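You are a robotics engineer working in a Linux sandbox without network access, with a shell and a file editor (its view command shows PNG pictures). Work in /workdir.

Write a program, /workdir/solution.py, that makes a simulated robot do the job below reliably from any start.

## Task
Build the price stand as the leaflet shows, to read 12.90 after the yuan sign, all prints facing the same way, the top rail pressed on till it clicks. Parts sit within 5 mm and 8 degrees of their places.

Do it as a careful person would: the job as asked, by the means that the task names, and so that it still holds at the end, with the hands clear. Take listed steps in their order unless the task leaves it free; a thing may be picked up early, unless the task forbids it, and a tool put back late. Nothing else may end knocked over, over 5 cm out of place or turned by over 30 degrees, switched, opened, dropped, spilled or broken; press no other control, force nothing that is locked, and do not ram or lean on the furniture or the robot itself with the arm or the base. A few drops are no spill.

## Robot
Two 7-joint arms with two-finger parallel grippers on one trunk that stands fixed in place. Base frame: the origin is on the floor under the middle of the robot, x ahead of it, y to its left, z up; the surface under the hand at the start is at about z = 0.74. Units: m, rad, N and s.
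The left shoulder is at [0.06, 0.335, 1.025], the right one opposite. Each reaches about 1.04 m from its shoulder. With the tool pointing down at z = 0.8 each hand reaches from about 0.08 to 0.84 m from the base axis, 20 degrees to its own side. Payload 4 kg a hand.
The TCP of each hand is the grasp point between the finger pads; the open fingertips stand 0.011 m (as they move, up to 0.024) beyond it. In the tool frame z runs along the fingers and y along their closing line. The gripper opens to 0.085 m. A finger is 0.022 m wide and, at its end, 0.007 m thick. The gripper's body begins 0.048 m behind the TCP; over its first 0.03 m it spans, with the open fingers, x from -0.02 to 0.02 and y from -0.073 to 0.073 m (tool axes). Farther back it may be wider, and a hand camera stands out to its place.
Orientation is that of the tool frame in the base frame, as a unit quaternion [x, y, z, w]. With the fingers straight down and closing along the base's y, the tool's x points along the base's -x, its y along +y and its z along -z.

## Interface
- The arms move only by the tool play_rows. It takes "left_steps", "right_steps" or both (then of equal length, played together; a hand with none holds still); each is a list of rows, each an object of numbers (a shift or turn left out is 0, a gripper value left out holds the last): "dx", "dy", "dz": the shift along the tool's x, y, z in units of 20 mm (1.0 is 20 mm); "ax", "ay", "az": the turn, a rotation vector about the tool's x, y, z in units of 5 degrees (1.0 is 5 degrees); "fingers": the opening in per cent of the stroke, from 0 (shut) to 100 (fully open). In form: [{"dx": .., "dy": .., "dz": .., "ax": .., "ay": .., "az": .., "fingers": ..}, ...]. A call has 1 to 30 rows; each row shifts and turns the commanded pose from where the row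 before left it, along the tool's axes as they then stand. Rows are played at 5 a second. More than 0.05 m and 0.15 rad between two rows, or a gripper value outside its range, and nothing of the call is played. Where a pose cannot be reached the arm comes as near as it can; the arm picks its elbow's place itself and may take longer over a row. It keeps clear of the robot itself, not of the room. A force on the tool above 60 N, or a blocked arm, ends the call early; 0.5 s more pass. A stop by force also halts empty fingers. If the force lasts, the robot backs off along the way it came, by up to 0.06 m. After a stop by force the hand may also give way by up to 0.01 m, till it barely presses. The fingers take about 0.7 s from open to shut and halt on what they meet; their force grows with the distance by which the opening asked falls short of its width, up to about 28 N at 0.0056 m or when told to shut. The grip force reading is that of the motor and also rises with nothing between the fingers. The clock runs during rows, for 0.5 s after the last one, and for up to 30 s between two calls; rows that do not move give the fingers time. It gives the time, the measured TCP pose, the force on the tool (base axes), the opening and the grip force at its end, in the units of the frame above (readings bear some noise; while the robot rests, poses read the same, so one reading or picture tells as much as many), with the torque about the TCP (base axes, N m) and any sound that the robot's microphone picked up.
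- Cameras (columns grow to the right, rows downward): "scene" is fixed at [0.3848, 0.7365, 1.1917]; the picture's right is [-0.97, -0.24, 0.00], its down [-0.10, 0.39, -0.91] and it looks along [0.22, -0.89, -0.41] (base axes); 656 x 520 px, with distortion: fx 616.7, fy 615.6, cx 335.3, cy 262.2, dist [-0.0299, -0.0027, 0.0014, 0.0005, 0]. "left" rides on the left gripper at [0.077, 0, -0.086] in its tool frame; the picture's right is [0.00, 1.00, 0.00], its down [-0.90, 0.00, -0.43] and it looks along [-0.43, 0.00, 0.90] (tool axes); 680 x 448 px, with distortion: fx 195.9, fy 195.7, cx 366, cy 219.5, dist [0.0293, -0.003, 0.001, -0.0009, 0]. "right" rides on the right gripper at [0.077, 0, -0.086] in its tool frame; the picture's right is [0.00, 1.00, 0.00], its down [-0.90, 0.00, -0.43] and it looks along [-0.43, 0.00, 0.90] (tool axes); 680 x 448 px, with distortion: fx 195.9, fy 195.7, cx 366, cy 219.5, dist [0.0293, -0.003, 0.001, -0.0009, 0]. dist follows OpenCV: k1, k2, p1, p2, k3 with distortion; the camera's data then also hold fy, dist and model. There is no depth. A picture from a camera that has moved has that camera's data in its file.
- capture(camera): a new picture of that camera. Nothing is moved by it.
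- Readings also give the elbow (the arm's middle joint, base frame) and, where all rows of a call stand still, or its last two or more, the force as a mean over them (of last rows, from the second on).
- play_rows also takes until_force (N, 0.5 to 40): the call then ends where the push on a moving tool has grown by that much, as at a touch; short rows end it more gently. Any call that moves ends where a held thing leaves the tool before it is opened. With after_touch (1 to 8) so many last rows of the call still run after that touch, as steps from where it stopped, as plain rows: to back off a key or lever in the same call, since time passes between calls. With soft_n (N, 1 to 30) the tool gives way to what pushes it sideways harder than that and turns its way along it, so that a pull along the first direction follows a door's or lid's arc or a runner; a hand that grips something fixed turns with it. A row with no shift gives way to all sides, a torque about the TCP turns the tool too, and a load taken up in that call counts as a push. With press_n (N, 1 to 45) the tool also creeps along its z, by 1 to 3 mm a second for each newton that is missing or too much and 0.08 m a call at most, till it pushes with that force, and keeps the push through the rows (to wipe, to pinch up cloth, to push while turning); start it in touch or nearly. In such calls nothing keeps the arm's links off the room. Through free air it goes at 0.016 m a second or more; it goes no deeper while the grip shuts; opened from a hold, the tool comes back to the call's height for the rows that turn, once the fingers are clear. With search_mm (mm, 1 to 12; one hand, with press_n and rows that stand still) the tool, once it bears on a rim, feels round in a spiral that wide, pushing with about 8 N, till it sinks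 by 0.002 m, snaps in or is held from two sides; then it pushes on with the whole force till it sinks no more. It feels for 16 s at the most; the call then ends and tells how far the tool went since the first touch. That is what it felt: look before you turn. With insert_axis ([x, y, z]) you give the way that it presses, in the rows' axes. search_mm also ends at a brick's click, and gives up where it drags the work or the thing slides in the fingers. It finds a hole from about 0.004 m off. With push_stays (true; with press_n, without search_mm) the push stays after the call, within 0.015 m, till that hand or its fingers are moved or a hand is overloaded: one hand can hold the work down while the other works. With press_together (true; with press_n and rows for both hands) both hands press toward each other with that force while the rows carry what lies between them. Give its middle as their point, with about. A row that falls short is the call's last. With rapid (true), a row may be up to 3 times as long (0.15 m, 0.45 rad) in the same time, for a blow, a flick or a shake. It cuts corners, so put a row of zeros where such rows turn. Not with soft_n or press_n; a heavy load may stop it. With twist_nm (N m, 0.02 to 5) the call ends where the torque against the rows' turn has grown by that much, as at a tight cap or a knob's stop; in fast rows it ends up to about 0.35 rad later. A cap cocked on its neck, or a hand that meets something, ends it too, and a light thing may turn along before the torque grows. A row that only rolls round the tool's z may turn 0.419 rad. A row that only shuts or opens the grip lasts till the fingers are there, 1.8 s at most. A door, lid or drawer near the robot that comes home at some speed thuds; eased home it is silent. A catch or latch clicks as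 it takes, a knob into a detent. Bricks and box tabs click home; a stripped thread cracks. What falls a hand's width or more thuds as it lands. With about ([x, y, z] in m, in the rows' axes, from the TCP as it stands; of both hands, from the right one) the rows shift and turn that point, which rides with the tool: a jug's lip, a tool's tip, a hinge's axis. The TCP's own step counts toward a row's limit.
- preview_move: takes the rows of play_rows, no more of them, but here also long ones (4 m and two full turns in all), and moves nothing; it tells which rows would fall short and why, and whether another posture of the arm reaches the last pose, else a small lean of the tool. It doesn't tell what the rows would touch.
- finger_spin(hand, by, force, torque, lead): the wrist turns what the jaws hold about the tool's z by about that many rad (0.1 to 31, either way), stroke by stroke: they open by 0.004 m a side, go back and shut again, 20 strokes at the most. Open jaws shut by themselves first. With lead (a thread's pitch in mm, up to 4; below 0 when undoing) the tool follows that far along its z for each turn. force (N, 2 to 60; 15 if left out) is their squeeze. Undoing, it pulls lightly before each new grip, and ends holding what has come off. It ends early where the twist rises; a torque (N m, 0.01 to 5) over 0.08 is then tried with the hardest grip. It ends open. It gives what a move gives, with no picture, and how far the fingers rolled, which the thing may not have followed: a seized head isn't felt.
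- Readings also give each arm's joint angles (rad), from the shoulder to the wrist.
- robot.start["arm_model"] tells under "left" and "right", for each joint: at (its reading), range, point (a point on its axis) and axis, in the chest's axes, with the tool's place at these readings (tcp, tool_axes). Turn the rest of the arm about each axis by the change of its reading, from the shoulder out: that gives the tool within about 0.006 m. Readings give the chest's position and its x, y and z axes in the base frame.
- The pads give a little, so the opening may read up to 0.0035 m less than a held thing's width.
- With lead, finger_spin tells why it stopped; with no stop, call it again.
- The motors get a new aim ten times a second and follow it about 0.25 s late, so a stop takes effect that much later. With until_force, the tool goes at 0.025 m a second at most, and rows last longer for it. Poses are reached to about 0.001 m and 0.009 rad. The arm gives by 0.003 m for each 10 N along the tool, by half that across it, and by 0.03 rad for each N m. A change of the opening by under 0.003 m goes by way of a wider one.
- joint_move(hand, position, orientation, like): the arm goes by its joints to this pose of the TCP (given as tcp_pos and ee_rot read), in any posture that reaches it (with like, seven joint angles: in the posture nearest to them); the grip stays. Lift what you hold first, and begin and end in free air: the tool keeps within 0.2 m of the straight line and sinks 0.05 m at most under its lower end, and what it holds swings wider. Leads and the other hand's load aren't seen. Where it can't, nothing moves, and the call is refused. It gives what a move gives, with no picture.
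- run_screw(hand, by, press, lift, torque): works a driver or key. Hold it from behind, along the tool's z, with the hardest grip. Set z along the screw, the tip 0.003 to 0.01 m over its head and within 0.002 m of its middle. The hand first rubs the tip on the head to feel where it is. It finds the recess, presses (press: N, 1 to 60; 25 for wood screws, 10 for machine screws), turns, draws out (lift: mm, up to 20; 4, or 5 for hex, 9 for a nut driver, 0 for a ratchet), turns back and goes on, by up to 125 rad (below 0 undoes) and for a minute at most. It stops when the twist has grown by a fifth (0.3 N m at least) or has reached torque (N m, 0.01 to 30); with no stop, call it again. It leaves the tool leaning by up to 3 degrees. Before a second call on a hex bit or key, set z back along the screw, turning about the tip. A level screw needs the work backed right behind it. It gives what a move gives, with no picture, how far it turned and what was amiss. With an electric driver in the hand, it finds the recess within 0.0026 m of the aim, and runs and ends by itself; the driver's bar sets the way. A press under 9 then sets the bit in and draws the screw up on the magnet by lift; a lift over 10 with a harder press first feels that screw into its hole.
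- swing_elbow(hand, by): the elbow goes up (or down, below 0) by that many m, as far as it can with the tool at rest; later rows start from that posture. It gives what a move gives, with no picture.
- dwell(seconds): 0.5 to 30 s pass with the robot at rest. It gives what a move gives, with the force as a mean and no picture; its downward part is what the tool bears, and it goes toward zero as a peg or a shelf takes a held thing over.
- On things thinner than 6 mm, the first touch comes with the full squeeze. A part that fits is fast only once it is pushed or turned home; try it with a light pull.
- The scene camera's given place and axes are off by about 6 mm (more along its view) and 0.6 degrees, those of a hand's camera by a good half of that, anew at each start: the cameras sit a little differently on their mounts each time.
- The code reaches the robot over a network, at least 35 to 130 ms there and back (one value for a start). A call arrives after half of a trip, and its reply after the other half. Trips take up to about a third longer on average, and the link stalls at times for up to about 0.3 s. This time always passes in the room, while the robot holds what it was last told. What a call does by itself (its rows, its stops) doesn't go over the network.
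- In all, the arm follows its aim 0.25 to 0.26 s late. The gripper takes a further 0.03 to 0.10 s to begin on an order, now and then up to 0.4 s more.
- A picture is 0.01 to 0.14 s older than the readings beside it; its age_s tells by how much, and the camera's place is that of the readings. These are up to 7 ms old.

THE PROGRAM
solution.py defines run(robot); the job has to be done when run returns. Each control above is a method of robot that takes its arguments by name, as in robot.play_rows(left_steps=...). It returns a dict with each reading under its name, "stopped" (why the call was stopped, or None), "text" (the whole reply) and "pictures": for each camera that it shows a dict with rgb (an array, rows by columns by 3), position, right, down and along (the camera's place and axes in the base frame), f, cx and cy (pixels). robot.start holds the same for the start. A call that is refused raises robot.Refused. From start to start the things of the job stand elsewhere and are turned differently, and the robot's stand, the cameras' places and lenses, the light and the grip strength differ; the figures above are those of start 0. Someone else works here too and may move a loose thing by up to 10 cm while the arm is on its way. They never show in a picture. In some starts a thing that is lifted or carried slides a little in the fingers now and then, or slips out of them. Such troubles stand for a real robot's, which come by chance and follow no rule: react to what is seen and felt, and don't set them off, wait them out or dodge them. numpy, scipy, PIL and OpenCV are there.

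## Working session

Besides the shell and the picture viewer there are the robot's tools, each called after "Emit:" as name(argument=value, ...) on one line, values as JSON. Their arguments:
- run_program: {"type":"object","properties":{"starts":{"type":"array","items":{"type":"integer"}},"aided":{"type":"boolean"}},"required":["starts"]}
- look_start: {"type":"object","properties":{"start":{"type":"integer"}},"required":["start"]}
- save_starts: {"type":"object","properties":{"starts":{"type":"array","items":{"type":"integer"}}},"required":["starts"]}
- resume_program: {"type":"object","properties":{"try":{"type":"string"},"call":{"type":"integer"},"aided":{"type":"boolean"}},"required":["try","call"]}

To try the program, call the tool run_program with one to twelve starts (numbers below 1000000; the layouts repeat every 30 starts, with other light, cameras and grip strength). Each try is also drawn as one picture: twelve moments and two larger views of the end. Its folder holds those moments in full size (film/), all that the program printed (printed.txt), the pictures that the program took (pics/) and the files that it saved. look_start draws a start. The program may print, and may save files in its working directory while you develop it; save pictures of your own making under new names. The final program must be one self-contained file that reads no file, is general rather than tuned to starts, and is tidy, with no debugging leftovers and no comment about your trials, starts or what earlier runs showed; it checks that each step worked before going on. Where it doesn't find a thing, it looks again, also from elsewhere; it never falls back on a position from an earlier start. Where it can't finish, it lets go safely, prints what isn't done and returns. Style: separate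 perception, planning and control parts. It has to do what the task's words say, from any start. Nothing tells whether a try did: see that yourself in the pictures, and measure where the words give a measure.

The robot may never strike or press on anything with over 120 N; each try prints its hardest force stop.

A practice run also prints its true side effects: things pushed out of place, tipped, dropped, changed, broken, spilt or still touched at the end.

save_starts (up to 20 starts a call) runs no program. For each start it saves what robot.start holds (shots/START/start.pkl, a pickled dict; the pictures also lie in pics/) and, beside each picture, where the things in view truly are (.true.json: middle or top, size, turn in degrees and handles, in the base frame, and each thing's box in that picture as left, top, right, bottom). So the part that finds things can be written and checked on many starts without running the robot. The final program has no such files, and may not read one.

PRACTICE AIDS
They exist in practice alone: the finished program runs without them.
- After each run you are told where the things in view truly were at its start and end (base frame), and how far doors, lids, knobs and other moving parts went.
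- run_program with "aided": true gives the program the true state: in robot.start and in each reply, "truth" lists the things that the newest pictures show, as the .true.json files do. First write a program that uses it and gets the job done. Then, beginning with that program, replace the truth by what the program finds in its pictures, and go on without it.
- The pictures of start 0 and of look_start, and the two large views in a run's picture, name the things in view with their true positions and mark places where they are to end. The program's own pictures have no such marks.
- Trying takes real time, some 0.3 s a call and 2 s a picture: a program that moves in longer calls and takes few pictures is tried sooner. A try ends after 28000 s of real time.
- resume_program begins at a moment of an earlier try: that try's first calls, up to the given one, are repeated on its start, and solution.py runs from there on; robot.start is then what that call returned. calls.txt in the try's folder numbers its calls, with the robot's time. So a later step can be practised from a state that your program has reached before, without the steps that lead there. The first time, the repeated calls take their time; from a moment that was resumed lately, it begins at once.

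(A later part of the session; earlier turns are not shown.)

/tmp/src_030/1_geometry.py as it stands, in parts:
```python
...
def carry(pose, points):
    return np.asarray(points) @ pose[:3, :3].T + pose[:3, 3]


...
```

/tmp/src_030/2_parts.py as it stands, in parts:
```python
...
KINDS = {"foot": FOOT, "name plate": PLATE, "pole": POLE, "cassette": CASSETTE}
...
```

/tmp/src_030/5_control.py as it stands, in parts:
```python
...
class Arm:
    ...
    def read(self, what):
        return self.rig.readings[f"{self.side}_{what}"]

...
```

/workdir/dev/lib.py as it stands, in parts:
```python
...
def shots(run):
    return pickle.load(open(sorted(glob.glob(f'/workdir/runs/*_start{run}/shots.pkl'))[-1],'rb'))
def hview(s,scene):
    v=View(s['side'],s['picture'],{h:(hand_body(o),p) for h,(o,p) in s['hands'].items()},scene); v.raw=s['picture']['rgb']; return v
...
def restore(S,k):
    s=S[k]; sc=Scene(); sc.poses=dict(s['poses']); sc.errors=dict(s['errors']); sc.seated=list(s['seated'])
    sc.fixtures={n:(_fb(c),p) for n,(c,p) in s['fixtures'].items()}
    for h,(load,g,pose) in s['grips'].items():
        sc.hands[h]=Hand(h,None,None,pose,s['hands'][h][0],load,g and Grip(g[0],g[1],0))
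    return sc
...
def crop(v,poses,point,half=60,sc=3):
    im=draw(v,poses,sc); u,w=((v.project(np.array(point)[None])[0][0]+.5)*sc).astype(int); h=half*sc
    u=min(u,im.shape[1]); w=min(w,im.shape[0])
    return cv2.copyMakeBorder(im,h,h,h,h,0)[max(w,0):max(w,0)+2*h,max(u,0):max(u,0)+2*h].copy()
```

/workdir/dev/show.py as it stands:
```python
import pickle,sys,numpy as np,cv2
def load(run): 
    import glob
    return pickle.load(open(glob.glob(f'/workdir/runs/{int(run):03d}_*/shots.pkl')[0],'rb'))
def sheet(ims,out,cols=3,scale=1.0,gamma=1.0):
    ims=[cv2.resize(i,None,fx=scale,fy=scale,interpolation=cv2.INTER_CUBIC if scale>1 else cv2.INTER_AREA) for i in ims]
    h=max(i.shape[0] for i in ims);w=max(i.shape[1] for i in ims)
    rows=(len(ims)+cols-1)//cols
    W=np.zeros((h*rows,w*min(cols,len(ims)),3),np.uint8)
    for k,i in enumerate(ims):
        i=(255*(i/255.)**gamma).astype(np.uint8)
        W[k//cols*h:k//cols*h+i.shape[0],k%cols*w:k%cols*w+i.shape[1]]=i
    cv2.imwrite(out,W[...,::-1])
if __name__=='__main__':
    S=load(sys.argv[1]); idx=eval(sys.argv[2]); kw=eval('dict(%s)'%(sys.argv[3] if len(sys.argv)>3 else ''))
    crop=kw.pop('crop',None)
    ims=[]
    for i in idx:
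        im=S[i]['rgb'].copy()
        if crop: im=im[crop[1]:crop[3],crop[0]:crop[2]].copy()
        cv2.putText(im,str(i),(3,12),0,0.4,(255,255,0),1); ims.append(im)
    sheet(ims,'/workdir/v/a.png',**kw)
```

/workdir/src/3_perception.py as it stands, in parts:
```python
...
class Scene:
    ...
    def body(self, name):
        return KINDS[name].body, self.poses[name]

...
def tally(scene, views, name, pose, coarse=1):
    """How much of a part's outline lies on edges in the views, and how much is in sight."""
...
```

```bash
cd /workdir && cat src/3_perception.py | sed -n 421,800p
```

```text
    normal = tangent[:, ::-1] * [1, -1]
    normal *= np.sign(dot(normal, across))[:, None]
    steps = np.arange(-reach - 2.5, reach + 2.6, 0.5)
    line = pixels[:, None] + steps[:, None] * normal[:, None]
    rgb = sum(sample(view.rgb, line + k * tangent[:, None]) for k in (-0.7, 0, 0.7)) / 3
    values = strength(rgb, kind.look)
    drops, places = values[:, 3:-7] - values[:, 7:-3], steps[5:-5]
    rated = np.where(sure[:, None], drops, abs(drops)) * np.exp(-0.35 * (places / reach) ** 2)
    drop = drops[np.arange(len(drops)), rated.argmax(1)]
    peak = offsets = places[rated.argmax(1)]
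    slopes = np.maximum(-np.diff(level(rgb, kind.look)) * np.sign(drop)[:, None], 0) + 1e-6
    for _ in range(3):
        window = slopes * np.exp(-0.5 * ((steps[1:] - 0.25 - offsets[:, None]) / 1.2) ** 2)
        offsets = window @ (steps[1:] - 0.25) / window.sum(1)
    least = 0.2 if kind.look in HUES else 0.08
    good = (np.where(sure, drop, abs(drop)) > least) & (abs(offsets - peak) < 1.3)
    return points, out * dot(normal, across)[:, None], np.where(good, offsets, np.nan), weights


def leverage(pose, points, normals):
    """How the offsets change as a pose shifts and turns in its own axes."""
    local = normals @ pose[:3, :3]
    return np.c_[local, np.cross(carry(inv(pose), points), local)]


def fit(scene, views, guesses, reaches, calibrate=False):
    """Fits parts, given as name: (pose, slack), to the views; with calibrate, the cameras'
    mounts too. Gives the parts' poses."""
    unknown = dict(guesses)
    if calibrate:
        unknown |= {key: (EYE, ERROR_SLACK[key[1]]) for key in scene.errors}
    now = {name: scene.errors.get(name, pose) for name, (pose, _) in unknown.items()}
    block = {name: slice(6 * k, 6 * k + 6) for k, name in enumerate(unknown)}
    prior = np.concatenate([loose for _, loose in unknown.values()]) ** -2
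    for reach in reaches:
        poses, rows = {name: now[name] for name in guesses}, []
        for name, view in itertools.product(guesses, views):
            others = scene.bodies(but=[name], changed=poses)
            points, normals, offsets, weights = match_edges(view, KINDS[name], now[name], others, reach)
            slope = np.zeros((len(points), len(prior)))
            slope[:, block[name]] = leverage(now[name], points, normals)
            if calibrate:
                slope[:, block[view.side, "arm"]] = -leverage(EYE, points, normals)
                slope[:, block[view.side, "camera"]] = -leverage(view.pose, points, normals)
            rows.append(np.c_[slope, offsets, weights][np.isfinite(offsets)])
        rows = np.concatenate(rows)
        slope, offsets, weights = rows[:, :-2], rows[:, -2], rows[:, -1]
        drift = np.concatenate([untwist(inv(unknown[name][0]) @ now[name]) for name in unknown])
        step = np.zeros(len(prior))
        for scale in (0.6, 0.3, 0.2, 0.2):
            trust = slope.T * weights / (1 + ((offsets - slope @ step) / (scale * reach)) ** 2)
            step = np.linalg.solve(trust @ slope + np.diag(prior), trust @ offsets - prior * drift)
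        now = {name: now[name] @ twist(step[block[name]]) for name in unknown}
        scene.errors |= {key: now[key] for key in scene.errors if calibrate}
    return {name: now[name] for name in guesses}


def tally(scene, views, name, pose, coarse=1):
    """How much of a part's outline lies on edges in the views, and how much is in sight."""
    hit, total, others = 0.0, 0.0, scene.bodies(but=[name])
    for view in views:
        _, normals, offsets, weights = match_edges(view, KINDS[name], pose, others, 2 * coarse)
        blur = coarse * np.hypot(0.55, 0.6 * MM * norm(normals, axis=1))
        hit += weights @ np.exp(-0.5 * np.nan_to_num(offsets / blur, nan=9) ** 2)
        total += weights.sum()
    return hit, total


def support(scene, views, name, pose, coarse=1):
    """The share of a part's outline that lies on edges; low if little of it is in sight."""
    hit, total = tally(scene, views, name, pose, coarse)
    return hit / (total + 8)


def surplus(scene, views, name, pose, coarse=1):
    """By how much the outline that lies on edges outweighs that which doesn't."""
    hit, total = tally(scene, views, name, pose, coarse)
    return hit - total / 2


def slid(scene, views, name, pose):
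    """A loose part's pose, shifted along one of its sides if its ends then fit clearly better."""
    if name not in LOOSE_PARTS:
        return pose
    steps = itertools.product(LOOSE_PARTS[name], np.arange(-0.11, 0.11, 0.005))
    poses = [pose @ shift(*axis * step) for axis, step in steps if abs(step) > 6 * MM]
    rated = [surplus(scene, views, name, other, 2) for other in poses]
    better = max(rated) > max(surplus(scene, views, name, pose, 2), 0) + 3
    return poses[np.argmax(rated)] if better else pose


def is_gone(scene, views, name, pose):
    """Whether too little of the outline that should be in sight is seen."""
    hit, total = tally(scene, views, name, pose)
    return hit < (0.15 if KINDS[name].look == "light" else SURE) * total - 3


def is_there(scene, views, name, pose):
    """Whether enough of a part's outline is seen; the sides of light parts show faintly."""
    return support(scene, views, name, pose) > (0.44 if KINDS[name].look == "light" else 0.55)


def is_one_sided(scene, views, name, pose):
    """Whether the edges found for a part nearly all face one way, as a thing's rim would."""
    pull, total, others = 0.0, 0.0, scene.bodies(but=[name])
    for view in views:
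        _, normals, offsets, weights = match_edges(view, KINDS[name], pose, others, 2)
        hits = weights * (abs(offsets) < 1)
        pull, total = pull + norm(hits @ unit(normals)), total + hits.sum()
    return pull > 0.85 * total


def print_match(scene, views, kind, pose, but):
    """How much better a part's prints explain the views than blank faces would; each
    well-seen view adds about 1 if they are there and about -1 if not."""
    total = 0.0
    for view, mark in itertools.product(views, kind.prints):
        points, eye = carry(pose, mark.points), view.pose[:3, 3]
        facing = -dot(unit(points.mean(0) - eye), pose[:3, :3] @ mark.normal)
        pixels, _, seen = view.project(points)
        if facing < 0.2 or not seen.any():
            continue
        for planes, _ in in_the_way(scene.bodies(but=[but]) + view.hands, eye, points - eye):
            seen &= first_hit(planes, eye, points - eye) > 1
        if seen.mean() > 0.4:
            values = strength(sample(view.rgb, pixels[None, seen])[0], mark.look)
            ink = mark.ink[seen] - mark.ink[seen].mean()
            if ink.std() > 0.3 * mark.ink.std() and ink @ values > 0:
                likeness = np.corrcoef(ink, values)[0, 1]
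                depth = min(ink @ values / (ink @ ink), 1)
                total += 3 * facing * seen.mean() * likeness**2 * depth
            total -= 0.4 * facing * seen.mean()
    return total


def ranked_fits(scene, views, name, guesses, loose, coarse=1):
    """The poses to which some guesses lead, each with its support, the best first."""
    reaches = coarse * np.array([6, 4, 2.5, 2])
    poses = [fit(scene, views, {name: (guess, loose)}, reaches)[name] for guess in guesses]
    rated = [(pose, support(scene, views, name, pose, coarse)) for pose in poses]
    return sorted(rated, key=lambda pair: -pair[1])


def best_fit(scene, views, name, guesses, loose):
    return next(iter(ranked_fits(scene, views, name, guesses, loose)), (None, 0.0))


def jolted_fit(scene, views, name, guesses):
    """As best_fit for a loose part, which is then jolted to get it off wrong edges nearby."""
    rng, middle = np.random.default_rng(0), KINDS[name].body.middle
    pose, share = best_fit(scene, views, name, guesses, LOOSE)
    for _ in range(4):
        jolts = rng.normal(size=(16, 6)) * slack(3, 3, 5, 6, 6, 10)
        guesses = [pose, *(pose @ about(middle, twist(jolt)) for jolt in jolts)]
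        pose, share = best_fit(scene, views, name, guesses, LOOSE)
    return pose, share


def locate(scene, views, name, guesses, area):
    """Where a part may be, however it lies, each pose with its support; the best first.
    Places that only share its colour are blotted out for the next round of the search."""
    kind, bodies = KINDS[name], scene.bodies()
    if name == "foot":
        guesses = guesses + search(kind, views, bodies, area, 4)
        return ranked_fits(scene, views, name, guesses, resting_slack(name, EYE))
    blots = [(*scene.fixtures[thing], kind.look) for thing in ("leaflet", "neighbours")]
    found = []
    for _ in range(3):
        rough = search(kind, views, bodies + blots, area, 4, fallen=True)
        fits = ranked_fits(scene, views, name, guesses + rough, LOOSE)
        found += [(pose, share) for pose, share in fits if has_room(kind.body, pose, bodies)]
        if not rough or any(share > 0.55 for _, share in found):
            break
        guesses = []
        blots += [(BLOT, shift(*carry(pose, kind.body.middle)), kind.look) for pose in rough]
    if kind.look == "light" and "foot" in scene.poses and all(share < 0.55 for _, share in found):
        rough = search_on_foot(kind, views, bodies, scene.poses["foot"], 5)
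        pose, share = jolted_fit(scene, views, name, rough)
        if abs(clearance(kind.body, pose, *scene.body("foot"))) < 3 * MM:
            found.append((pose, share))
    return sorted(found, key=lambda pair: -pair[1])


def has_room(body, pose, others):
    """Whether a body at a pose is out of the table, and its middle out of other bodies."""
    middle = carry(pose, [body.middle])
    depth = -min(other.distance(carry(inv(place), middle))[0] for other, place, _ in others)
    return max(depth, sunk(body, pose)) < 3 * MM


def sunk(body, pose):
    """How much deeper a body would be in the table than an error of sight explains."""
    return max(0.0, TABLE - 3 * MM - carry(pose, body.corners)[..., 2].min())


def right_way_round(scene, views, name, pose, before=EYE, trust=0.0, upright=False):
    """Of a pose and its half turns, the one that the outline and the print speak for, and
    its lead over the next. With some trust, its left and right are still as they were before."""
    kind, rated = KINDS[name], []
    for flip in turned_over(kind.waist or kind.body.middle[2])[: 2 if upright or name == "foot" else 4]:
        if not any(np.allclose(flip, seen @ twin) for _, _, seen in rated for twin in kind.twins):
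            turned, share = best_fit(scene, views, name, [pose @ flip], resting_slack(name, pose))
            score = 10 * share + print_match(scene, views, kind, turned, name)
            score += trust * before[:3, 0] @ turned[:3, 0] / 2 - sunk(kind.body, turned) / (2 * MM)
            rated.append((score, turned, flip))
    rated.sort(key=lambda entry: -entry[0])
    return rated[0][1], rated[0][0] - rated[1][0] if len(rated) > 1 else np.inf


def unmoved(scene, views, name, pose):
    """If a part found at a pose just stands where it was gripped, that pose, turned as it
    was; else None."""
    rest, middle = scene.rests.get(name), KINDS[name].body.middle
    if rest is None or not scene.is_oriented(name):
        return None
    again, share = best_fit(scene, views, name, [rest], resting_slack(name, rest))
    near = norm(carry(again, middle) - carry(pose, middle)) < 8 * MM and gap(again, rest)[1] < 10
    return again if near and share > support(scene, views, name, pose) - 0.1 else None


def is_upright(pose):
    return pose[2, 2] > 0.99


def leanings(name, pose):
    """A pose, and for a card in a shallow slot, that pose leant forward and back."""
    return [pose @ turn("x", lean) for lean in ((0, -6, 6) if name in CARDS else (0,))]


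def resting_slack(name, pose):
    if name == "foot":
        return slack(10, 10, 0.5, 0.05, 0.05, 5)
    if name == "top rail" and is_upright(pose):
        return slack(10, 10, 2, 1, 1, 5)
    return STANDING if is_upright(pose) else slack(3, 3, 3, 3, 3, 3)


def read_tiles(scene, views):
    """Renames and turns the tiles after the figures on them. Gives the names of those for
    which another reading is nearly as good."""
    names, flips = list(TILES), (EYE, turn("z", 180))
    poses = np.array([scene.poses[name] @ flips for name in names])
    scores = np.zeros((len(names), len(names), 2))
    for row, column, flip in np.ndindex(scores.shape):
        kind, pose = TILES[names[column]], poses[row, flip]
        scores[row, column, flip] = print_match(scene, views, kind, pose, names[row])
    rows, columns = linear_sum_assignment(-scores.max(2))
    chosen = scores[rows, columns]
    scene.poses |= zip([names[column] for column in columns], poses[rows, chosen.argmax(1)])
    losses = chosen.max(1)[:, None] - scores.max(2)[:, columns]
    leads = np.minimum(np.ptp(chosen, axis=1), (losses + losses.T + np.eye(len(names))).min(1))
    return [names[column] for column in columns[leads < 0.25]]


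def take_stock(scene, views):
    """Finds all the parts in views of the whole table, and the cameras' errors with them.
    Gives the names of those that aren't surely found."""
    scene.poses, scene.fixtures = {}, {}
    groups = (["foot"], ["cassette"], list(TILES), ["star"], ["top rail"], ["name plate"], ["pole"])
    for names in groups:
        name, rough = names[0], "cassette" not in scene.poses
        kind, loose = KINDS[name], resting_slack(name, EYE)
        found = search(kind, views, scene.bodies(), stock_area(scene, name), len(names) + 5)
        rated = ranked_fits(scene, views, name, found, loose, 2 if rough else 1)
        poses = np.array([pose for pose, _ in rated]).reshape(-1, 4, 4)
        scene.poses |= zip(names, poses[apart(poses[:, :3, 3], 0.03, len(names))])
        if names[-1] not in scene.poses:
            return [name for name in KINDS if name not in scene.poses]
        if rough or name in TILES:
            _refit_all(scene, views, (8, 5, 3) if rough else (3, 2))
        if name not in TILES:
            turned = right_way_round(scene, views, name, scene.poses[name], upright=True)
            scene.poses[name], scene.leads[name] = turned
        _add_fixtures(scene)
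        if name == "top rail":
            scene.fixtures["leaflet"] = find_leaflet(scene, views)
    for name in [name for name in TILES if not is_there(scene, views, name, scene.poses[name])]:
        headings = [scene.poses[name] @ turn("z", angle) for angle in range(0, 180, 20)]
        scene.poses[name], _ = best_fit(scene, views, name, headings, STANDING)
    _refit_all(scene, views, (3, 2))
    unsure = read_tiles(scene, views)
    _add_fixtures(scene)
    return unsure + [name for name in KINDS if not is_there(scene, views, name, scene.poses[name])]


def find_leaflet(scene, views):
    """The leaflet's body and pose, from where the views agree on its coloured drawings."""
    field, bench = ColourField("vivid", views, scene.bodies()), scene.fixtures["wall"][1]
    along, up = np.mgrid[-0.42:0.42:0.008, 0.02:0.24:0.008]
    points = np.stack([0.45 * up, along, 0.89 * up], -1)
    places = itertools.product(np.arange(-0.04, 0.2, 0.008), range(-12, 13, 4))
    poses = [bench @ shift(x, -0.25) @ turn("z", yaw) for x, yaw in places]
    amounts = np.array([(field(carry(pose, points)) ** 4).sum(1).cumsum() for pose in poses])
    best = amounts[:, -1].argmax()
    ends = np.interp(np.array([0.03, 0.97]) * amounts[best, -1], amounts[best], along[:, 0])
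    return leaflet_body(*ends / MM + [-30, 85]), poses[best]


def stock_area(scene, name):
    """Where a part is to be looked for at first."""
    if name in TILES:
        x, y, _ = scene.poses["cassette"][:3, 3]
        return TABLE_AREA[0], x + 0.05, TABLE_AREA[2], y - 0.15
    if name in HOLDERS:
        rack, pose = scene.fixtures["right rack" if name == "star" else "left rack"]
        return np.sort(carry(pose, [rack.low, rack.high])[:, :2].T).ravel()
    return TABLE_AREA


def stood(name, pose):
    """A pose set level and at the height at which the part stands at first."""
    if len(KINDS[name].floors) > 1:
        return pose
    return shift(*pose[:2, 3], KINDS[name].floors[0]) @ turn("z", heading(pose[:3, 0]))


def _add_fixtures(scene):
    if TILES.keys() <= scene.poses.keys():
        scene.fixtures |= bench_fixtures(scene.poses["cassette"], [scene.poses[n] for n in TILES])
    for name in HOLDERS.keys() & scene.poses.keys():
        scene.fixtures[f"holder of {name}"] = HOLDERS[name], scene.poses[name]


def _refit_all(scene, views, reaches):
    """Fits all the parts found so far, and the cameras."""
    _add_fixtures(scene)
    guesses = {n: (stood(n, pose), resting_slack(n, EYE)) for n, pose in scene.poses.items()}
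    scene.poses |= fit(scene, views, guesses, reaches, calibrate=True)


def measure_load(scene, views, hand, anew=True):
    """Finds how a held part now sits between the fingers; anew, also if it has slid or swung
    far. Gives the fit's support."""
    name, axes = hand.load, abs(hand.grip.pose[:3, :3])
    loose = (slack(2, 0.3, 3, 0.5, 1.5, 0.7).reshape(2, 3) @ axes.T).ravel()
    expected = hand.pose @ inv(hand.grip.pose)

    def merit(pose):
        distance, angle = gap(pose, expected)
        return surplus(scene, views, name, pose) - min(distance / (2 * MM), 3) - min(angle / 2, 4)

    def best_of(guesses):
        fits = ranked_fits(scene, views, name, guesses, loose)
        return max(fits, key=lambda pair: (is_pinched(hand, pair[0]), merit(pair[0])))

    guesses = slips(hand, slid(scene, views, name, expected)) if anew else [expected]
    pose, share = best_of(guesses)
    distance, angle = gap(pose, expected)
    if anew and (distance > 6 * MM or angle > 4):
        pose, share = best_of(glides(hand, pose))
    if share > SURE:
        scene.poses[name] = pose
        hand.grip = replace(hand.grip, pose=inv(pose) @ hand.pose)
    return share


def is_pinched(hand, pose):
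    """Whether a hand's load would be between the pads at a pose."""
    x, z = np.mgrid[-9:10:3, -30:0:3].reshape(2, -1) * MM
    pad = np.c_[x, np.full(len(x), hand.opening / 2), z + finger_reach(hand.opening)]
    return KINDS[hand.load].body.distance(carry(inv(pose) @ hand.pose, pad)).min() < 3 * MM


def slips(hand, pose):
    """A held part's pose, and those to which it may slide or swing between the pads."""
    down = -hand.pose[2, :3] * [1, 0, 1]
    moves = [shift(*down * depth * MM) for depth in (0, -12, -6, 6, 12, 19)]
    moves += [about(15 * MM * Z, turn("y", angle)) for angle in (-30, -18, -8, 8, 18, 30)]
    return [hand.pose @ move @ inv(hand.pose) @ pose for move in moves]


def glides(hand, pose):
    """Poses of a held part that share one of its long edges with a given pose, or nearly."""
    closing, middle = hand.grip.pose[:3, 1], KINDS[hand.load].body.middle
    swings = [about(middle, twist(np.r_[0, 0, 0, closing * angle])) for angle in (0, -0.08, 0.08)]
    ways = [axis for axis in (X, Y, Z) if abs(axis @ closing) < 0.5]
    steps = [shift(*way * step * MM) for way in ways for step in range(-30, 31, 5)]
    poses = [pose @ step @ swing for step in steps for swing in swings]
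    return [pose, *(other for other in poses if is_pinched(hand, other))]
```

```bash
cd /workdir && grep -n "wrap" src/*.py; grep -v "^\s*$" runs/030_start437/log.txt | cut -c1-200 | awk '/drop|DROP|SETBACK|study|find_again|confirm|drag|take_hold/' | tail -60; cat dev/drop2.py
```

```text
src/1_geometry.py:74:def wrap(degrees):
  42.2    take_hold  foot 
  79.5      confirm foot [10] sup 0.78 moved (-1.5 -1.1 0.2|-0.0 0.0 -0.0) 
 101.2    study  foot (469.1 14.9 740.0|0.0 0.0 -41.9)
 110.5    take_hold  name plate
 124.3      confirm name plate [14] sup 0.85 moved (1.0 0.2 0.0|0.0 0.0 -0.1) 
 134.9      confirm foot [15, 16] sup 0.80 moved (0.1 0.0 -0.2|-0.0 0.0 -0.1) 
 142.0      confirm foot [17, 18] sup 0.82 moved (0.2 0.3 -0.0|-0.0 0.0 0.0) 
 145.1      confirm foot [19, 20] sup 0.82 moved (-0.1 -0.1 0.1|-0.0 0.0 0.0) 
 145.1      DROP name plate 64.93500119364806 [0.0136 0.0325]
 149.7      SETBACK the name plate left the fingers
 151.2    find_again  name plate
 166.4      study  name plate (447.5 22.1 759.9|-0.4 0.1 -42.5)
 175.6    take_hold  name plate
 185.3      confirm name plate [27] sup 0.89 moved (0.2 0.7 0.0|-0.0 0.0 -0.1) 
 192.9      confirm foot [28, 29] sup 0.76 moved (-0.3 -0.2 -0.1|-0.0 0.0 0.0) 
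 197.2      confirm foot [30, 31] sup 0.77 moved (0.1 0.2 0.0|-0.0 0.0 -0.0) 
 203.9    take_hold  pole
 209.0      confirm pole [34] sup 0.48 moved (-0.6 -1.3 0.0|0.0 0.0 0.1) 
 218.5      confirm foot [35, 36] sup 0.75 moved (0.2 -0.3 -0.7|-0.0 0.0 0.0) 
 225.8      confirm foot [37, 38] sup 0.76 moved (-0.0 0.5 -0.6|-0.0 0.0 -0.1) 
 226.8      confirm foot [39, 40] sup 0.71 moved (0.0 -0.5 0.2|-0.0 0.0 0.1) 
 227.9      confirm foot [41, 42] sup 0.71 moved (0.1 -0.1 0.2|-0.0 0.0 0.1) 
 227.9      DROP pole 16.480441459595866 [ 0.0099 -0.005 ]
 232.0      SETBACK the pole left the fingers
 233.5    find_again  pole
 249.8      study  pole (486.7 19.9 793.8|0.2 0.3 -43.3)
 261.5    take_hold  pole
 271.7      confirm pole [49] sup 0.74 moved (-0.2 0.3 -0.0|0.0 -0.0 0.2) 
 278.0      confirm foot [50, 51] sup 0.79 moved (-0.2 0.3 0.1|-0.0 0.0 0.0) 
 285.1      confirm foot [52, 53] sup 0.73 moved (0.1 -0.5 0.3|-0.0 -0.0 0.0) 
 286.2      confirm foot [54, 55] sup 0.76 moved (-0.1 0.4 -0.2|-0.0 -0.0 -0.2) 
 286.2      DROP pole 7.8356220536010035 [-0.0138 -0.0049]
 290.3      SETBACK the pole left the fingers
 292.0    find_again  pole
 313.0      study  pole (684.4 -70.7 823.4|-100.4 0.2 -142.5)
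 336.2    take_hold  pole
 351.0      confirm pole [62] sup 0.14 moved (0.3 -0.3 0.1|0.2 0.1 0.1) 
 351.0      SETBACK the pole isn't where it was
 352.6    find_again  pole
 362.6      study  pole (477.5 -167.5 747.3|-89.0 4.0 36.4)
 372.0    take_hold  pole
 394.2      confirm pole [69] sup 0.34 moved (0.3 -0.2 -0.3|0.3 0.5 0.0) 
 394.2      SETBACK the pole isn't where it was
 395.8    find_again  pole
 406.2      study  pole (478.8 -167.4 747.6|-89.8 0.3 36.6)
 416.3    take_hold  pole
 443.4      confirm pole [76] sup 0.35 moved (-0.7 -0.1 0.2|0.0 0.0 -0.0) 
 443.4      SETBACK the pole isn't where it was
 445.1    find_again  pole
 455.6      study  pole (478.9 -167.2 746.9|-89.6 -0.6 36.6)
 467.2    drag  pole
 481.4    find_again  pole
 490.3      study  pole (442.7 -225.9 747.6|-89.9 3.9 34.7)
 500.7    take_hold  pole
 510.5      confirm pole [89] sup 0.39 moved (-0.6 -0.8 0.4|0.0 0.0 -0.1) 
 520.6      confirm foot [90, 91] sup 0.70 moved (1.2 -2.2 0.2|0.0 -0.0 0.3) 
 527.5      confirm foot [92, 93] sup 0.70 moved (-0.3 0.1 0.2|0.0 -0.0 0.0) 
 532.5      confirm foot [94, 95] sup 0.69 moved (-0.0 0.0 0.1|0.0 -0.0 -0.0) 

# ---------------- development only: lets go of the pole and the plate over the foot; short build ----------------
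_DROPS = {'pole': 2, 'name plate': 1}; _D = {'rng': None}
_lu = Builder.line_up
def _lu2(self, arm):
    if _D['rng'] is None: _D['rng'] = np.random.default_rng(int(self.rig.robot.start['pictures']['left']['rgb'][::7, ::7].sum()))
    twin = _lu(self, arm); n = arm.hand.load; r = _D['rng']
    if _DROPS.get(n):
        _DROPS[n] -= 1; up = r.uniform(5, 30) + (35 if n != 'pole' else 0); off = r.uniform(-22, 22, 2) * MM
        if n != 'pole': off = off + (self.scene.poses['foot'][:3, 1] * r.uniform(0, .05))[:2]
        _log('DROP', n, up, off)
        arm.follow([shift(z=up * MM) @ arm.pose, shift(*off, up * MM) @ arm.pose @ turn('y', r.normal(0, 8))], step=0.02)
        w = arm.hand.grip.width; arm.hand.load = None; self.scene.forget(n)
        arm.play([{'fingers': min(100, 100 * (w + .014) / STROKE)}, {'dz': -1}, {'dz': -1}, {'dz': -1}]); arm.set_fingers(0)
        raise Setback(f'the {n} left the fingers')
    return twin
Builder.line_up = _lu2
def _short(self):
    for arm in self.arms.values(): arm.home()
    self.scout.find_everything()
    for name in ("foot", "name plate", "pole"): self.do_step(name)
Builder.build = _short
```

```bash
cd /workdir && python3 dev/vw.py 437:pole:62,69,76,89 && cat dev/vw.py | head -30
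```

```text
# usage: vw.py start:name:k,k,k ...   (k = shot index; pose from the next shot that has it)
exec(open('/workdir/dev/lib.py').read())
ims=[]
for a in sys.argv[1:]:
    st,n,ks=a.split(':'); n=n.replace('_',' '); S=shots(st); ks=[int(k) for k in ks.split(',')]
    kp=[k for k in range(max(ks)+1,len(S)) if n in S[k]['poses']]; kp=kp[0] if kp else max(ks)
    for k in ks:
        sc=restore(S,k); p=S[k]['poses'].get(n) if S[k]['grips'][S[k]['side']][0]==n or any(g[0]==n for g in S[k]['grips'].values()) else S[kp]['poses'].get(n)
        v=hview(S[k],sc); m=carry(p,KINDS[n].body.middle); d=norm(v.pose[:3,3]-m); half=int(min(150,max(45,1.3*196*KINDS[n].body.radius/d)))
        im=cv2.resize(crop(v,{n:p},m,half,3),(330,330),interpolation=cv2.INTER_AREA); cv2.putText(im,'%s %d'%(st,k),(3,14),0,.5,(0,0,255)); ims.append(im)
sheet(ims,'/workdir/v/a.png',5,1)
```

View /workdir/v/a.png

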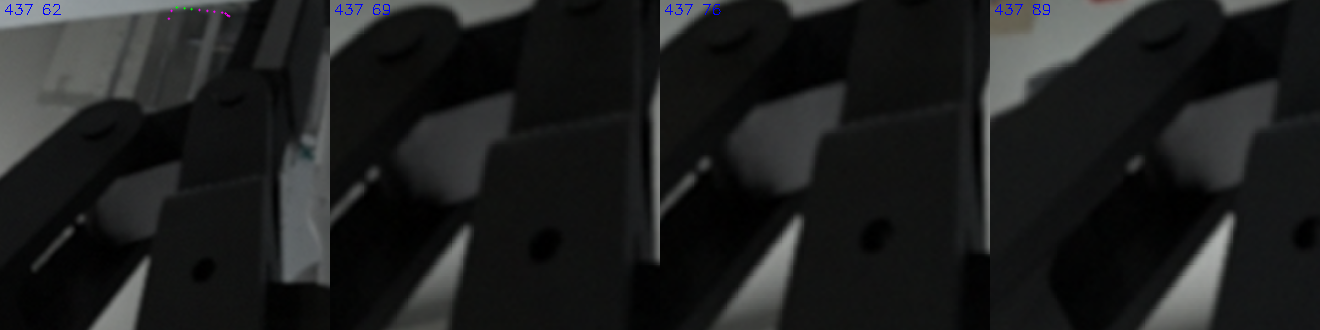

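```bash
cd /workdir && cat > /tmp/a.py <<'E'
exec(open('/workdir/dev/lib.py').read())
S=shots(437); ims=[]
for k in (62,69,76,89):
    sc=restore(S,k); p=S[k]['poses'].get('pole'); v=hview(S[k],sc); m=carry(p,KINDS['pole'].body.middle)
    print(k,m,tally(sc,[v],'pole',p))
    im=cv2.resize(crop(v,{'pole':p},m,110,3),(400,400),interpolation=cv2.INTER_AREA); ims.append(im)
sheet(ims,'/workdir/v/a.png',4,1)
E
python3 /tmp/a.py
```

```text
62 [ 0.4365 -0.0164  0.7799] (np.float64(6.175487337487555), np.float32(41.58724))
69 [ 0.4538 -0.1337  0.7485] (np.float64(13.445096173054441), np.float32(49.11049))
76 [ 0.4538 -0.1339  0.7488] (np.float64(17.441161415411262), np.float32(48.82541))
89 [ 0.4186 -0.1907  0.748 ] (np.float64(15.76679796370956), np.float32(49.172863))
```

View /workdir/v/a.png

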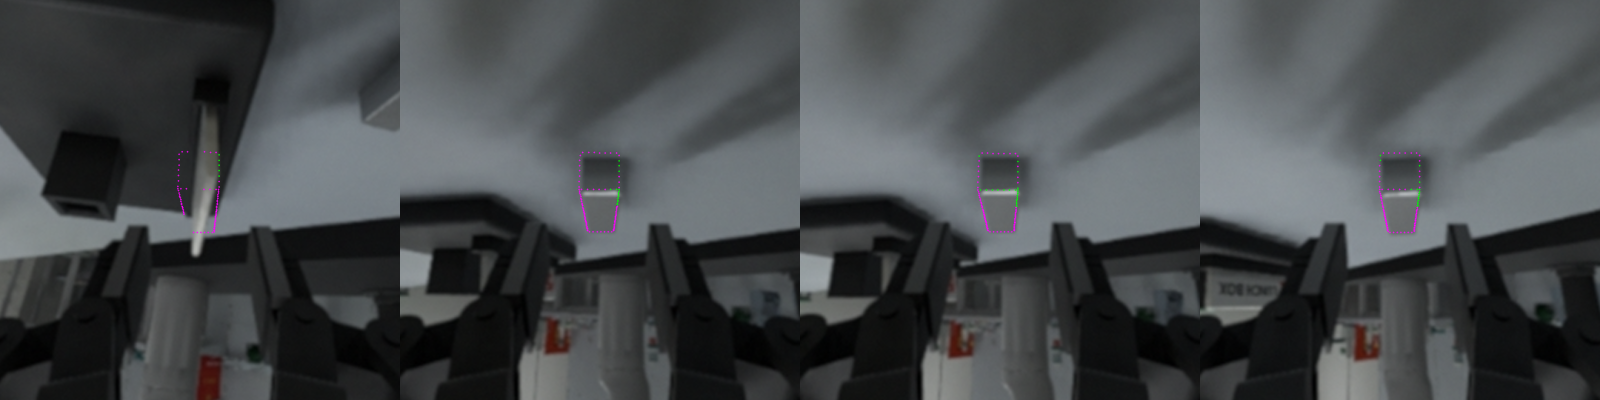

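```bash
cd /workdir && sed -n 68,80p src/1_geometry.py; sed -n 70,75p src/2_parts.py; sed -n 446,451p src/4_planning.py; sed -n 468,473p src/4_planning.py; grep -n "0\.25" src/6_job.py; grep -n "wrap" dev/hooks.py dev/lib.py | head
```

```text
def compass(degrees):
    return np.array([np.cos(np.radians(degrees)), np.sin(np.radians(degrees)), 0.0])


def wrap(degrees):
    return (degrees + 180) % 360 - 180


def unit(vector):
    return vector / (np.sqrt(dot(vector, vector))[..., None] + 1e-12)

        if not along.any():
            continue
        deep, scope = size @ abs(toward), max(size @ abs(along) / 2 - 9, 0)
        offsets = np.linspace(-scope, scope, 2 * min(round(scope / 14), 3) + 1) if scope > 7 else [0]
        for offset, lean in itertools.product(offsets, (0, 20, -20, 40, -40)):
            depth = min(deep - 0.7, 19) - 11 * np.sin(np.radians(abs(lean)))
    """Yields poses for a hand at which the other can take its load over, with the grasp."""
    taker, options = other_side(hand.side), []
    middle = carry(inv(hand.grip.pose), KINDS[hand.load].body.middle)
    spots = list(itertools.product((0.38, 0.46, 0.54, 0.62), (-0.2, -0.1, 0, 0.1, 0.2), (0.86, 0.92)))
    turns = attitudes((35, 45, 55)) @ shift(*-middle)
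    poses = np.concatenate([shift(*spot) @ turns for spot in spots])
def showings(scene, hand):
    """Yields poses at which a hand holds its load up toward the other hand's side."""
    spots = itertools.product((0.38, 0.46, 0.54, 0.62), (0.05, 0.12, 0.2), (0.9, 0.96))
    poses = np.concatenate([shift(x, y * SIDE[hand.side], z) @ attitudes((70,)) for x, y, z in spots])
    costs = strain(hand.side, poses) + 6 * SIDE[hand.side] * poses[:, 1, 2] + 8 * poses[:, 2, 3]
    costs += 3 * norm(poses[:, :3, 3] - hand.pose[:3, 3], axis=1)
71:                if share > 0.25 and all(norm(middle - other) > 0.01 for other in tried):
131:        views = self.look_round(scene.middle("cassette"), 0.25, 3, but=KINDS)
287:            if measure_load(scene, views, hand, anew=attempt == 0) < 0.25:
dev/hooks.py:22:    return 'ERR %s %.1f' % (((carry(sc.poses[n], KINDS[n].body.middle) - t['centre']) * 1000).round(1), wrap(heading(sc.poses[n][:3, 0]) - t['yaw']))
dev/hooks.py:23:def _wrap(cls, name):
dev/hooks.py:33:for _n in 'take_hold drag set_down hand_over insert tamp do_step stand_down'.split(): _wrap(Builder, _n)
dev/hooks.py:34:for _n in 'find_again study show survey'.split(): _wrap(Scout, _n)
dev/hooks.py:35:for _n in 'close_on free_itself'.split(): _wrap(Arm, _n)
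```

```bash
cd /workdir && cat src/5_control.py
```

```text
# ======================================================================================
# Control
# ======================================================================================

ELBOW_UP = [0.0, 0.5, -0.3, 1.5, 0.15, 1.15, 1.5]
ROW_KEYS = ("dx", "dy", "dz", "ax", "ay", "az")
ROW_UNITS = np.repeat([0.02, np.radians(5)], 3)


class Setback(Exception):
    """A step didn't go as planned; the scene says how things stand now."""

    def __init__(self, reason, stuck=None):
        super().__init__(reason)
        self.stuck = stuck  # the arm that needs a fresh posture


class Rig:
    """The link to the robot, and both arms."""

    def __init__(self, robot, scene):
        self.robot, self.scene, self.readings = robot, scene, robot.start
        self.heard_click = False
        self.arms = {side: Arm(self, side) for side in SIDE}

    def call(self, control, **arguments):
        try:
            self.readings = getattr(self.robot, control)(**arguments)
        except self.robot.Refused as refusal:
            raise Setback(f"{control} was refused: {refusal}") from refusal
        heard = [line for line in self.readings["text"].splitlines() if line.startswith("heard")]
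        self.heard_click |= any("snap" in line or "click" in line for line in heard)
        for arm in self.arms.values():
            arm.update()
        for arm in self.arms.values():
            arm.check_load()
        return self.readings["stopped"]

    def look(self, *arms):
        """A new view from each of these arms' cameras."""
        views = []
        for arm in arms:
            picture = self.robot.capture(camera=arm.side)["pictures"][arm.side]
            axes = [picture[axis] for axis in ("right", "down", "along")]
            tool = frame(nearest_rotation(axes), picture["position"]) @ inv(MOUNT)
            arm.offsets.append(tool[:3, 3] - arm.reading[:3, 3])
            arm.update()
            tools = {arm.side: tool, arm.other.side: arm.other.offset @ arm.other.reading}
            hands = {s: (hand_body(self.scene.hands[s].opening), tools[s]) for s in SIDE}
            views.append(View(arm.side, picture, hands, self.scene))
        return views


class Arm:
    """Moves one hand, and keeps the scene's record of it up to date."""

    def __init__(self, rig, side):
        self.rig, self.scene, self.side = rig, rig.scene, side
        self.offsets = []  # of the camera's given place from the pose that is read
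        start = rig.robot.start
        chest = frame(nearest_rotation(start["chest axes"]), start["chest position"])
        self.hand = self.scene.hands[side] = Hand(side, Chain(start["arm_model"][side], chest))
        self.update()

    def read(self, what):
        return self.rig.readings[f"{self.side}_{what}"]

    @property
    def other(self):
        return self.rig.arms[other_side(self.side)]

    @property
    def reading(self):
        return frame(Rotation.from_quat(self.read("ee_rot")).as_matrix(), self.read("tcp_pos"))

    @property
    def offset(self):
        return shift(*np.median(self.offsets, axis=0)) if self.offsets else EYE

    @property
    def pose(self):
        return self.scene.errors[self.side, "arm"] @ self.offset @ self.reading

    def update(self):
        hand = self.hand
        hand.pose, hand.opening = self.pose, self.read("gripper_width")
        hand.angles = np.array(self.read("joint angles"))
        if hand.load:
            self.scene.poses[hand.load] = hand.pose @ inv(hand.grip.pose)

    def check_load(self):
        name = self.hand.load
        if name and self.hand.opening < max(1.5 * MM, self.hand.grip.width - 7 * MM):
            self.hand.load = None
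            self.scene.forget(name)
            raise Setback(f"the {name} left the fingers")

    # ---- Short moves ----

    def play(self, rows, **options):
        """Plays rows. Says whether they were stopped, which only a guard may do."""
        stopped = self.rig.call("play_rows", **{f"{self.side}_steps": rows}, **options)
        if stopped and not options:
            raise Setback(f"the {self.side} arm was stopped: {stopped}", self)
        return bool(stopped)

    def follow(self, poses, step=0.04, opening=None, **options):
        """Goes through poses in straight lines. Says whether a guard stopped it."""
        aims = [self.pose]
        for goal in poses:
            start, whole = aims[-1], untwist(inv(aims[-1]) @ goal)
            count = int(max(norm(whole[:3]) / step, norm(whole[3:]) / 0.145)) + 1
            aims += [start @ twist(whole * (k + 1) / count) for k in range(count)]
        steps = [untwist(inv(a) @ b) / ROW_UNITS for a, b in zip(aims, aims[1:])]
        rows = [dict(zip(ROW_KEYS, values.tolist())) for values in steps]
        if opening is not None:
            rows[0]["fingers"] = min(100.0, 100 * opening / STROKE)
        size = 30 if options else 14
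        for first in range(0, len(rows), size):
            if self.play(rows[first : first + size], **options):
                return True
            distance, angle = gap(self.pose, aims[min(first + size, len(rows))])
            if not options and (distance > 0.016 or angle > 6):
                raise Setback(f"the {self.side} arm fell short", self)
        return False

    def settle(self, goal):
        """Goes to a pose nearby as exactly as the arm can."""
        start = self.pose
        if self.follow([goal], step=0.01, until_force=8):
            self.follow([start], step=0.01)
            raise Setback(f"the {self.side} hand met something")
        for _ in range(4):
            error = self.pose[:3, 3] - goal[:3, 3]
            if norm(error[:2]) < 0.6 * MM and abs(error[2]) < MM and gap(self.pose, goal)[1] < 0.4:
                break
            self.follow([shift(z=2 * MM) @ goal, goal])

    def lift(self, height, step=0.008):
        self.follow([shift(z=height) @ self.pose], step)

    def back_off(self, distance, step=0.015):
        self.follow([self.pose @ shift(z=-distance)], step)

    def pushing_down(self, force):
        return {"press_n": force, "insert_axis": (-self.pose[2, :3]).tolist()}

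    def press(self, force, rows, **options):
        """Pushes straight down for the time of some rows."""
        self.play([{}] * rows, **self.pushing_down(force), **options)

    def ease_off(self):
        """Takes away most of the push that is left after pressing."""
        self.press(2, 6)

    def wipe(self, force, way):
        """Shifts the hand while it pushes straight down."""
        self.press(force, 4)
        self.follow([shift(*way) @ self.pose], step=0.004, **self.pushing_down(force))

    # ---- Long moves ----

    def go(self, goal, opening=None):
        """Goes to a pose over whatever is in the way. Says whether there was a way."""
        widest = max(self.hand.opening, opening or 0)
        poses = route(self.scene, replace(self.hand, opening=widest), goal)
        if poses is None:
            return False
        if poses[0, 2, 3] > self.pose[2, 3] + 3 * MM:
            self.follow(poses[:1], step=0.025)
        self.follow([*poses[2:-1:2], poses[-1]], opening=opening)
        sag = SHOULDER[2] + elbow_and_wrist(self.side, self.pose)[0][2] - self.read("elbow")[2]
        if sag > 0.02:
            self.rig.call("swing_elbow", hand=self.side, by=sag - 5 * MM)
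        if poses[-1, 2, 3] > goal[2, 3] + MM:
            self.follow([goal], step=0.025)
        return True

    def go_past(self, goal, opening=None):
        """As go, but if need be after the other hand has made room."""
        if self.go(goal, opening):
            return True
        for make_room in () if self.other.hand.load else (self.other.park, self.other.raise_up):
            if make_room() and self.go(goal, opening):
                return True
        return False

    def go_first(self, choices, goal_of=lambda choice: choice, opening=None):
        """Goes to the first of some choices to which there is a way. Gives that choice."""
        for choice in itertools.islice(choices, 8):
            if self.go_past(goal_of(choice), opening):
                return choice
        raise Setback(f"the {self.side} hand finds no way", self)

    def is_at(self, pose):
        return gap(self.pose, pose)[0] < 0.02

    def park(self):
        """Takes the hand out of the way. Says whether that changed anything."""
        away = self.is_at(park_pose(self.side)) or self.is_at(raised_pose(self.side))
        return not away and self.go(park_pose(self.side))

    def raise_up(self):
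        return not self.is_at(raised_pose(self.side)) and self.go(raised_pose(self.side))

    def home(self):
        """Goes by the joints from high up to the park pose, with the elbow up."""
        goal = park_pose(self.side)
        pose = {
            "position": goal[:3, 3].tolist(),
            "orientation": Rotation.from_matrix(goal[:3, :3]).as_quat().tolist(),
        }
        self.rig.call("joint_move", hand=self.side, like=ELBOW_UP, **pose)

    def free_itself(self):
        """Gets out of a posture from which the arm can't go on."""
        with suppress(Setback):
            self.park()
        if not self.is_at(park_pose(self.side)):
            inward = shift(min(0, 0.55 - self.pose[0, 3]) / 2, 0, 1.12 - self.pose[2, 3])
            with suppress(Setback):
                self.follow([shift(z=0.06) @ self.pose, inward @ self.pose], step=0.02)
        self.home()

    # ---- The fingers ----

    def set_fingers(self, opening):
        self.play([{"fingers": min(100.0, 100 * opening / STROKE)}])

    def close_on(self, name, grasp):
        """Comes in to a grasp from just behind it, shuts the fingers and checks the width."""
        grip, tool = grasp.grip, grasp.tool(self.scene.poses[name])
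        self.settle(tool @ shift(z=-30 * MM))
        if grip.shallow:
            touched = self.follow([tool @ shift(z=-3 * MM)], until_force=4)
            touched = touched or self.follow([tool @ shift(z=4 * MM)], step=MM, until_force=2.5)
        else:
            touched = self.follow([tool], step=0.005, until_force=5)
        if carry(inv(tool), self.pose[:3, 3])[2] < -4 * MM:
            self.back_off(30 * MM)
            raise Setback(f"the fingers met something on the way to the {name}")
        if touched:
            self.back_off(finger_reach(grip.width) - finger_reach(grasp.opening) + 0.5 * MM)
        self.set_fingers(0)
        if not max(1.5 * MM, grip.width - 3.5 * MM) < self.hand.opening < grip.width + 2.5 * MM:
            self.set_fingers(grasp.opening)
            self.back_off(30 * MM)
            raise Setback(f"the fingers didn't close on the {name} as they should")
        slide = carry(inv(tool), self.pose[:3, 3]) * [1, 0, 1]
        self.hand.load, self.scene.rests[name] = name, self.scene.poses[name]
        self.hand.grip, self.hand.setbacks = replace(grip, pose=grip.pose @ shift(*slide)), 0
        self.update()

    def let_go(self, spare=12 * MM):
        """Opens the fingers a little and draws them back."""
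        self.hand.load = None
        self.set_fingers(self.hand.grip.width + spare)
        self.back_off(APPROACH)
```

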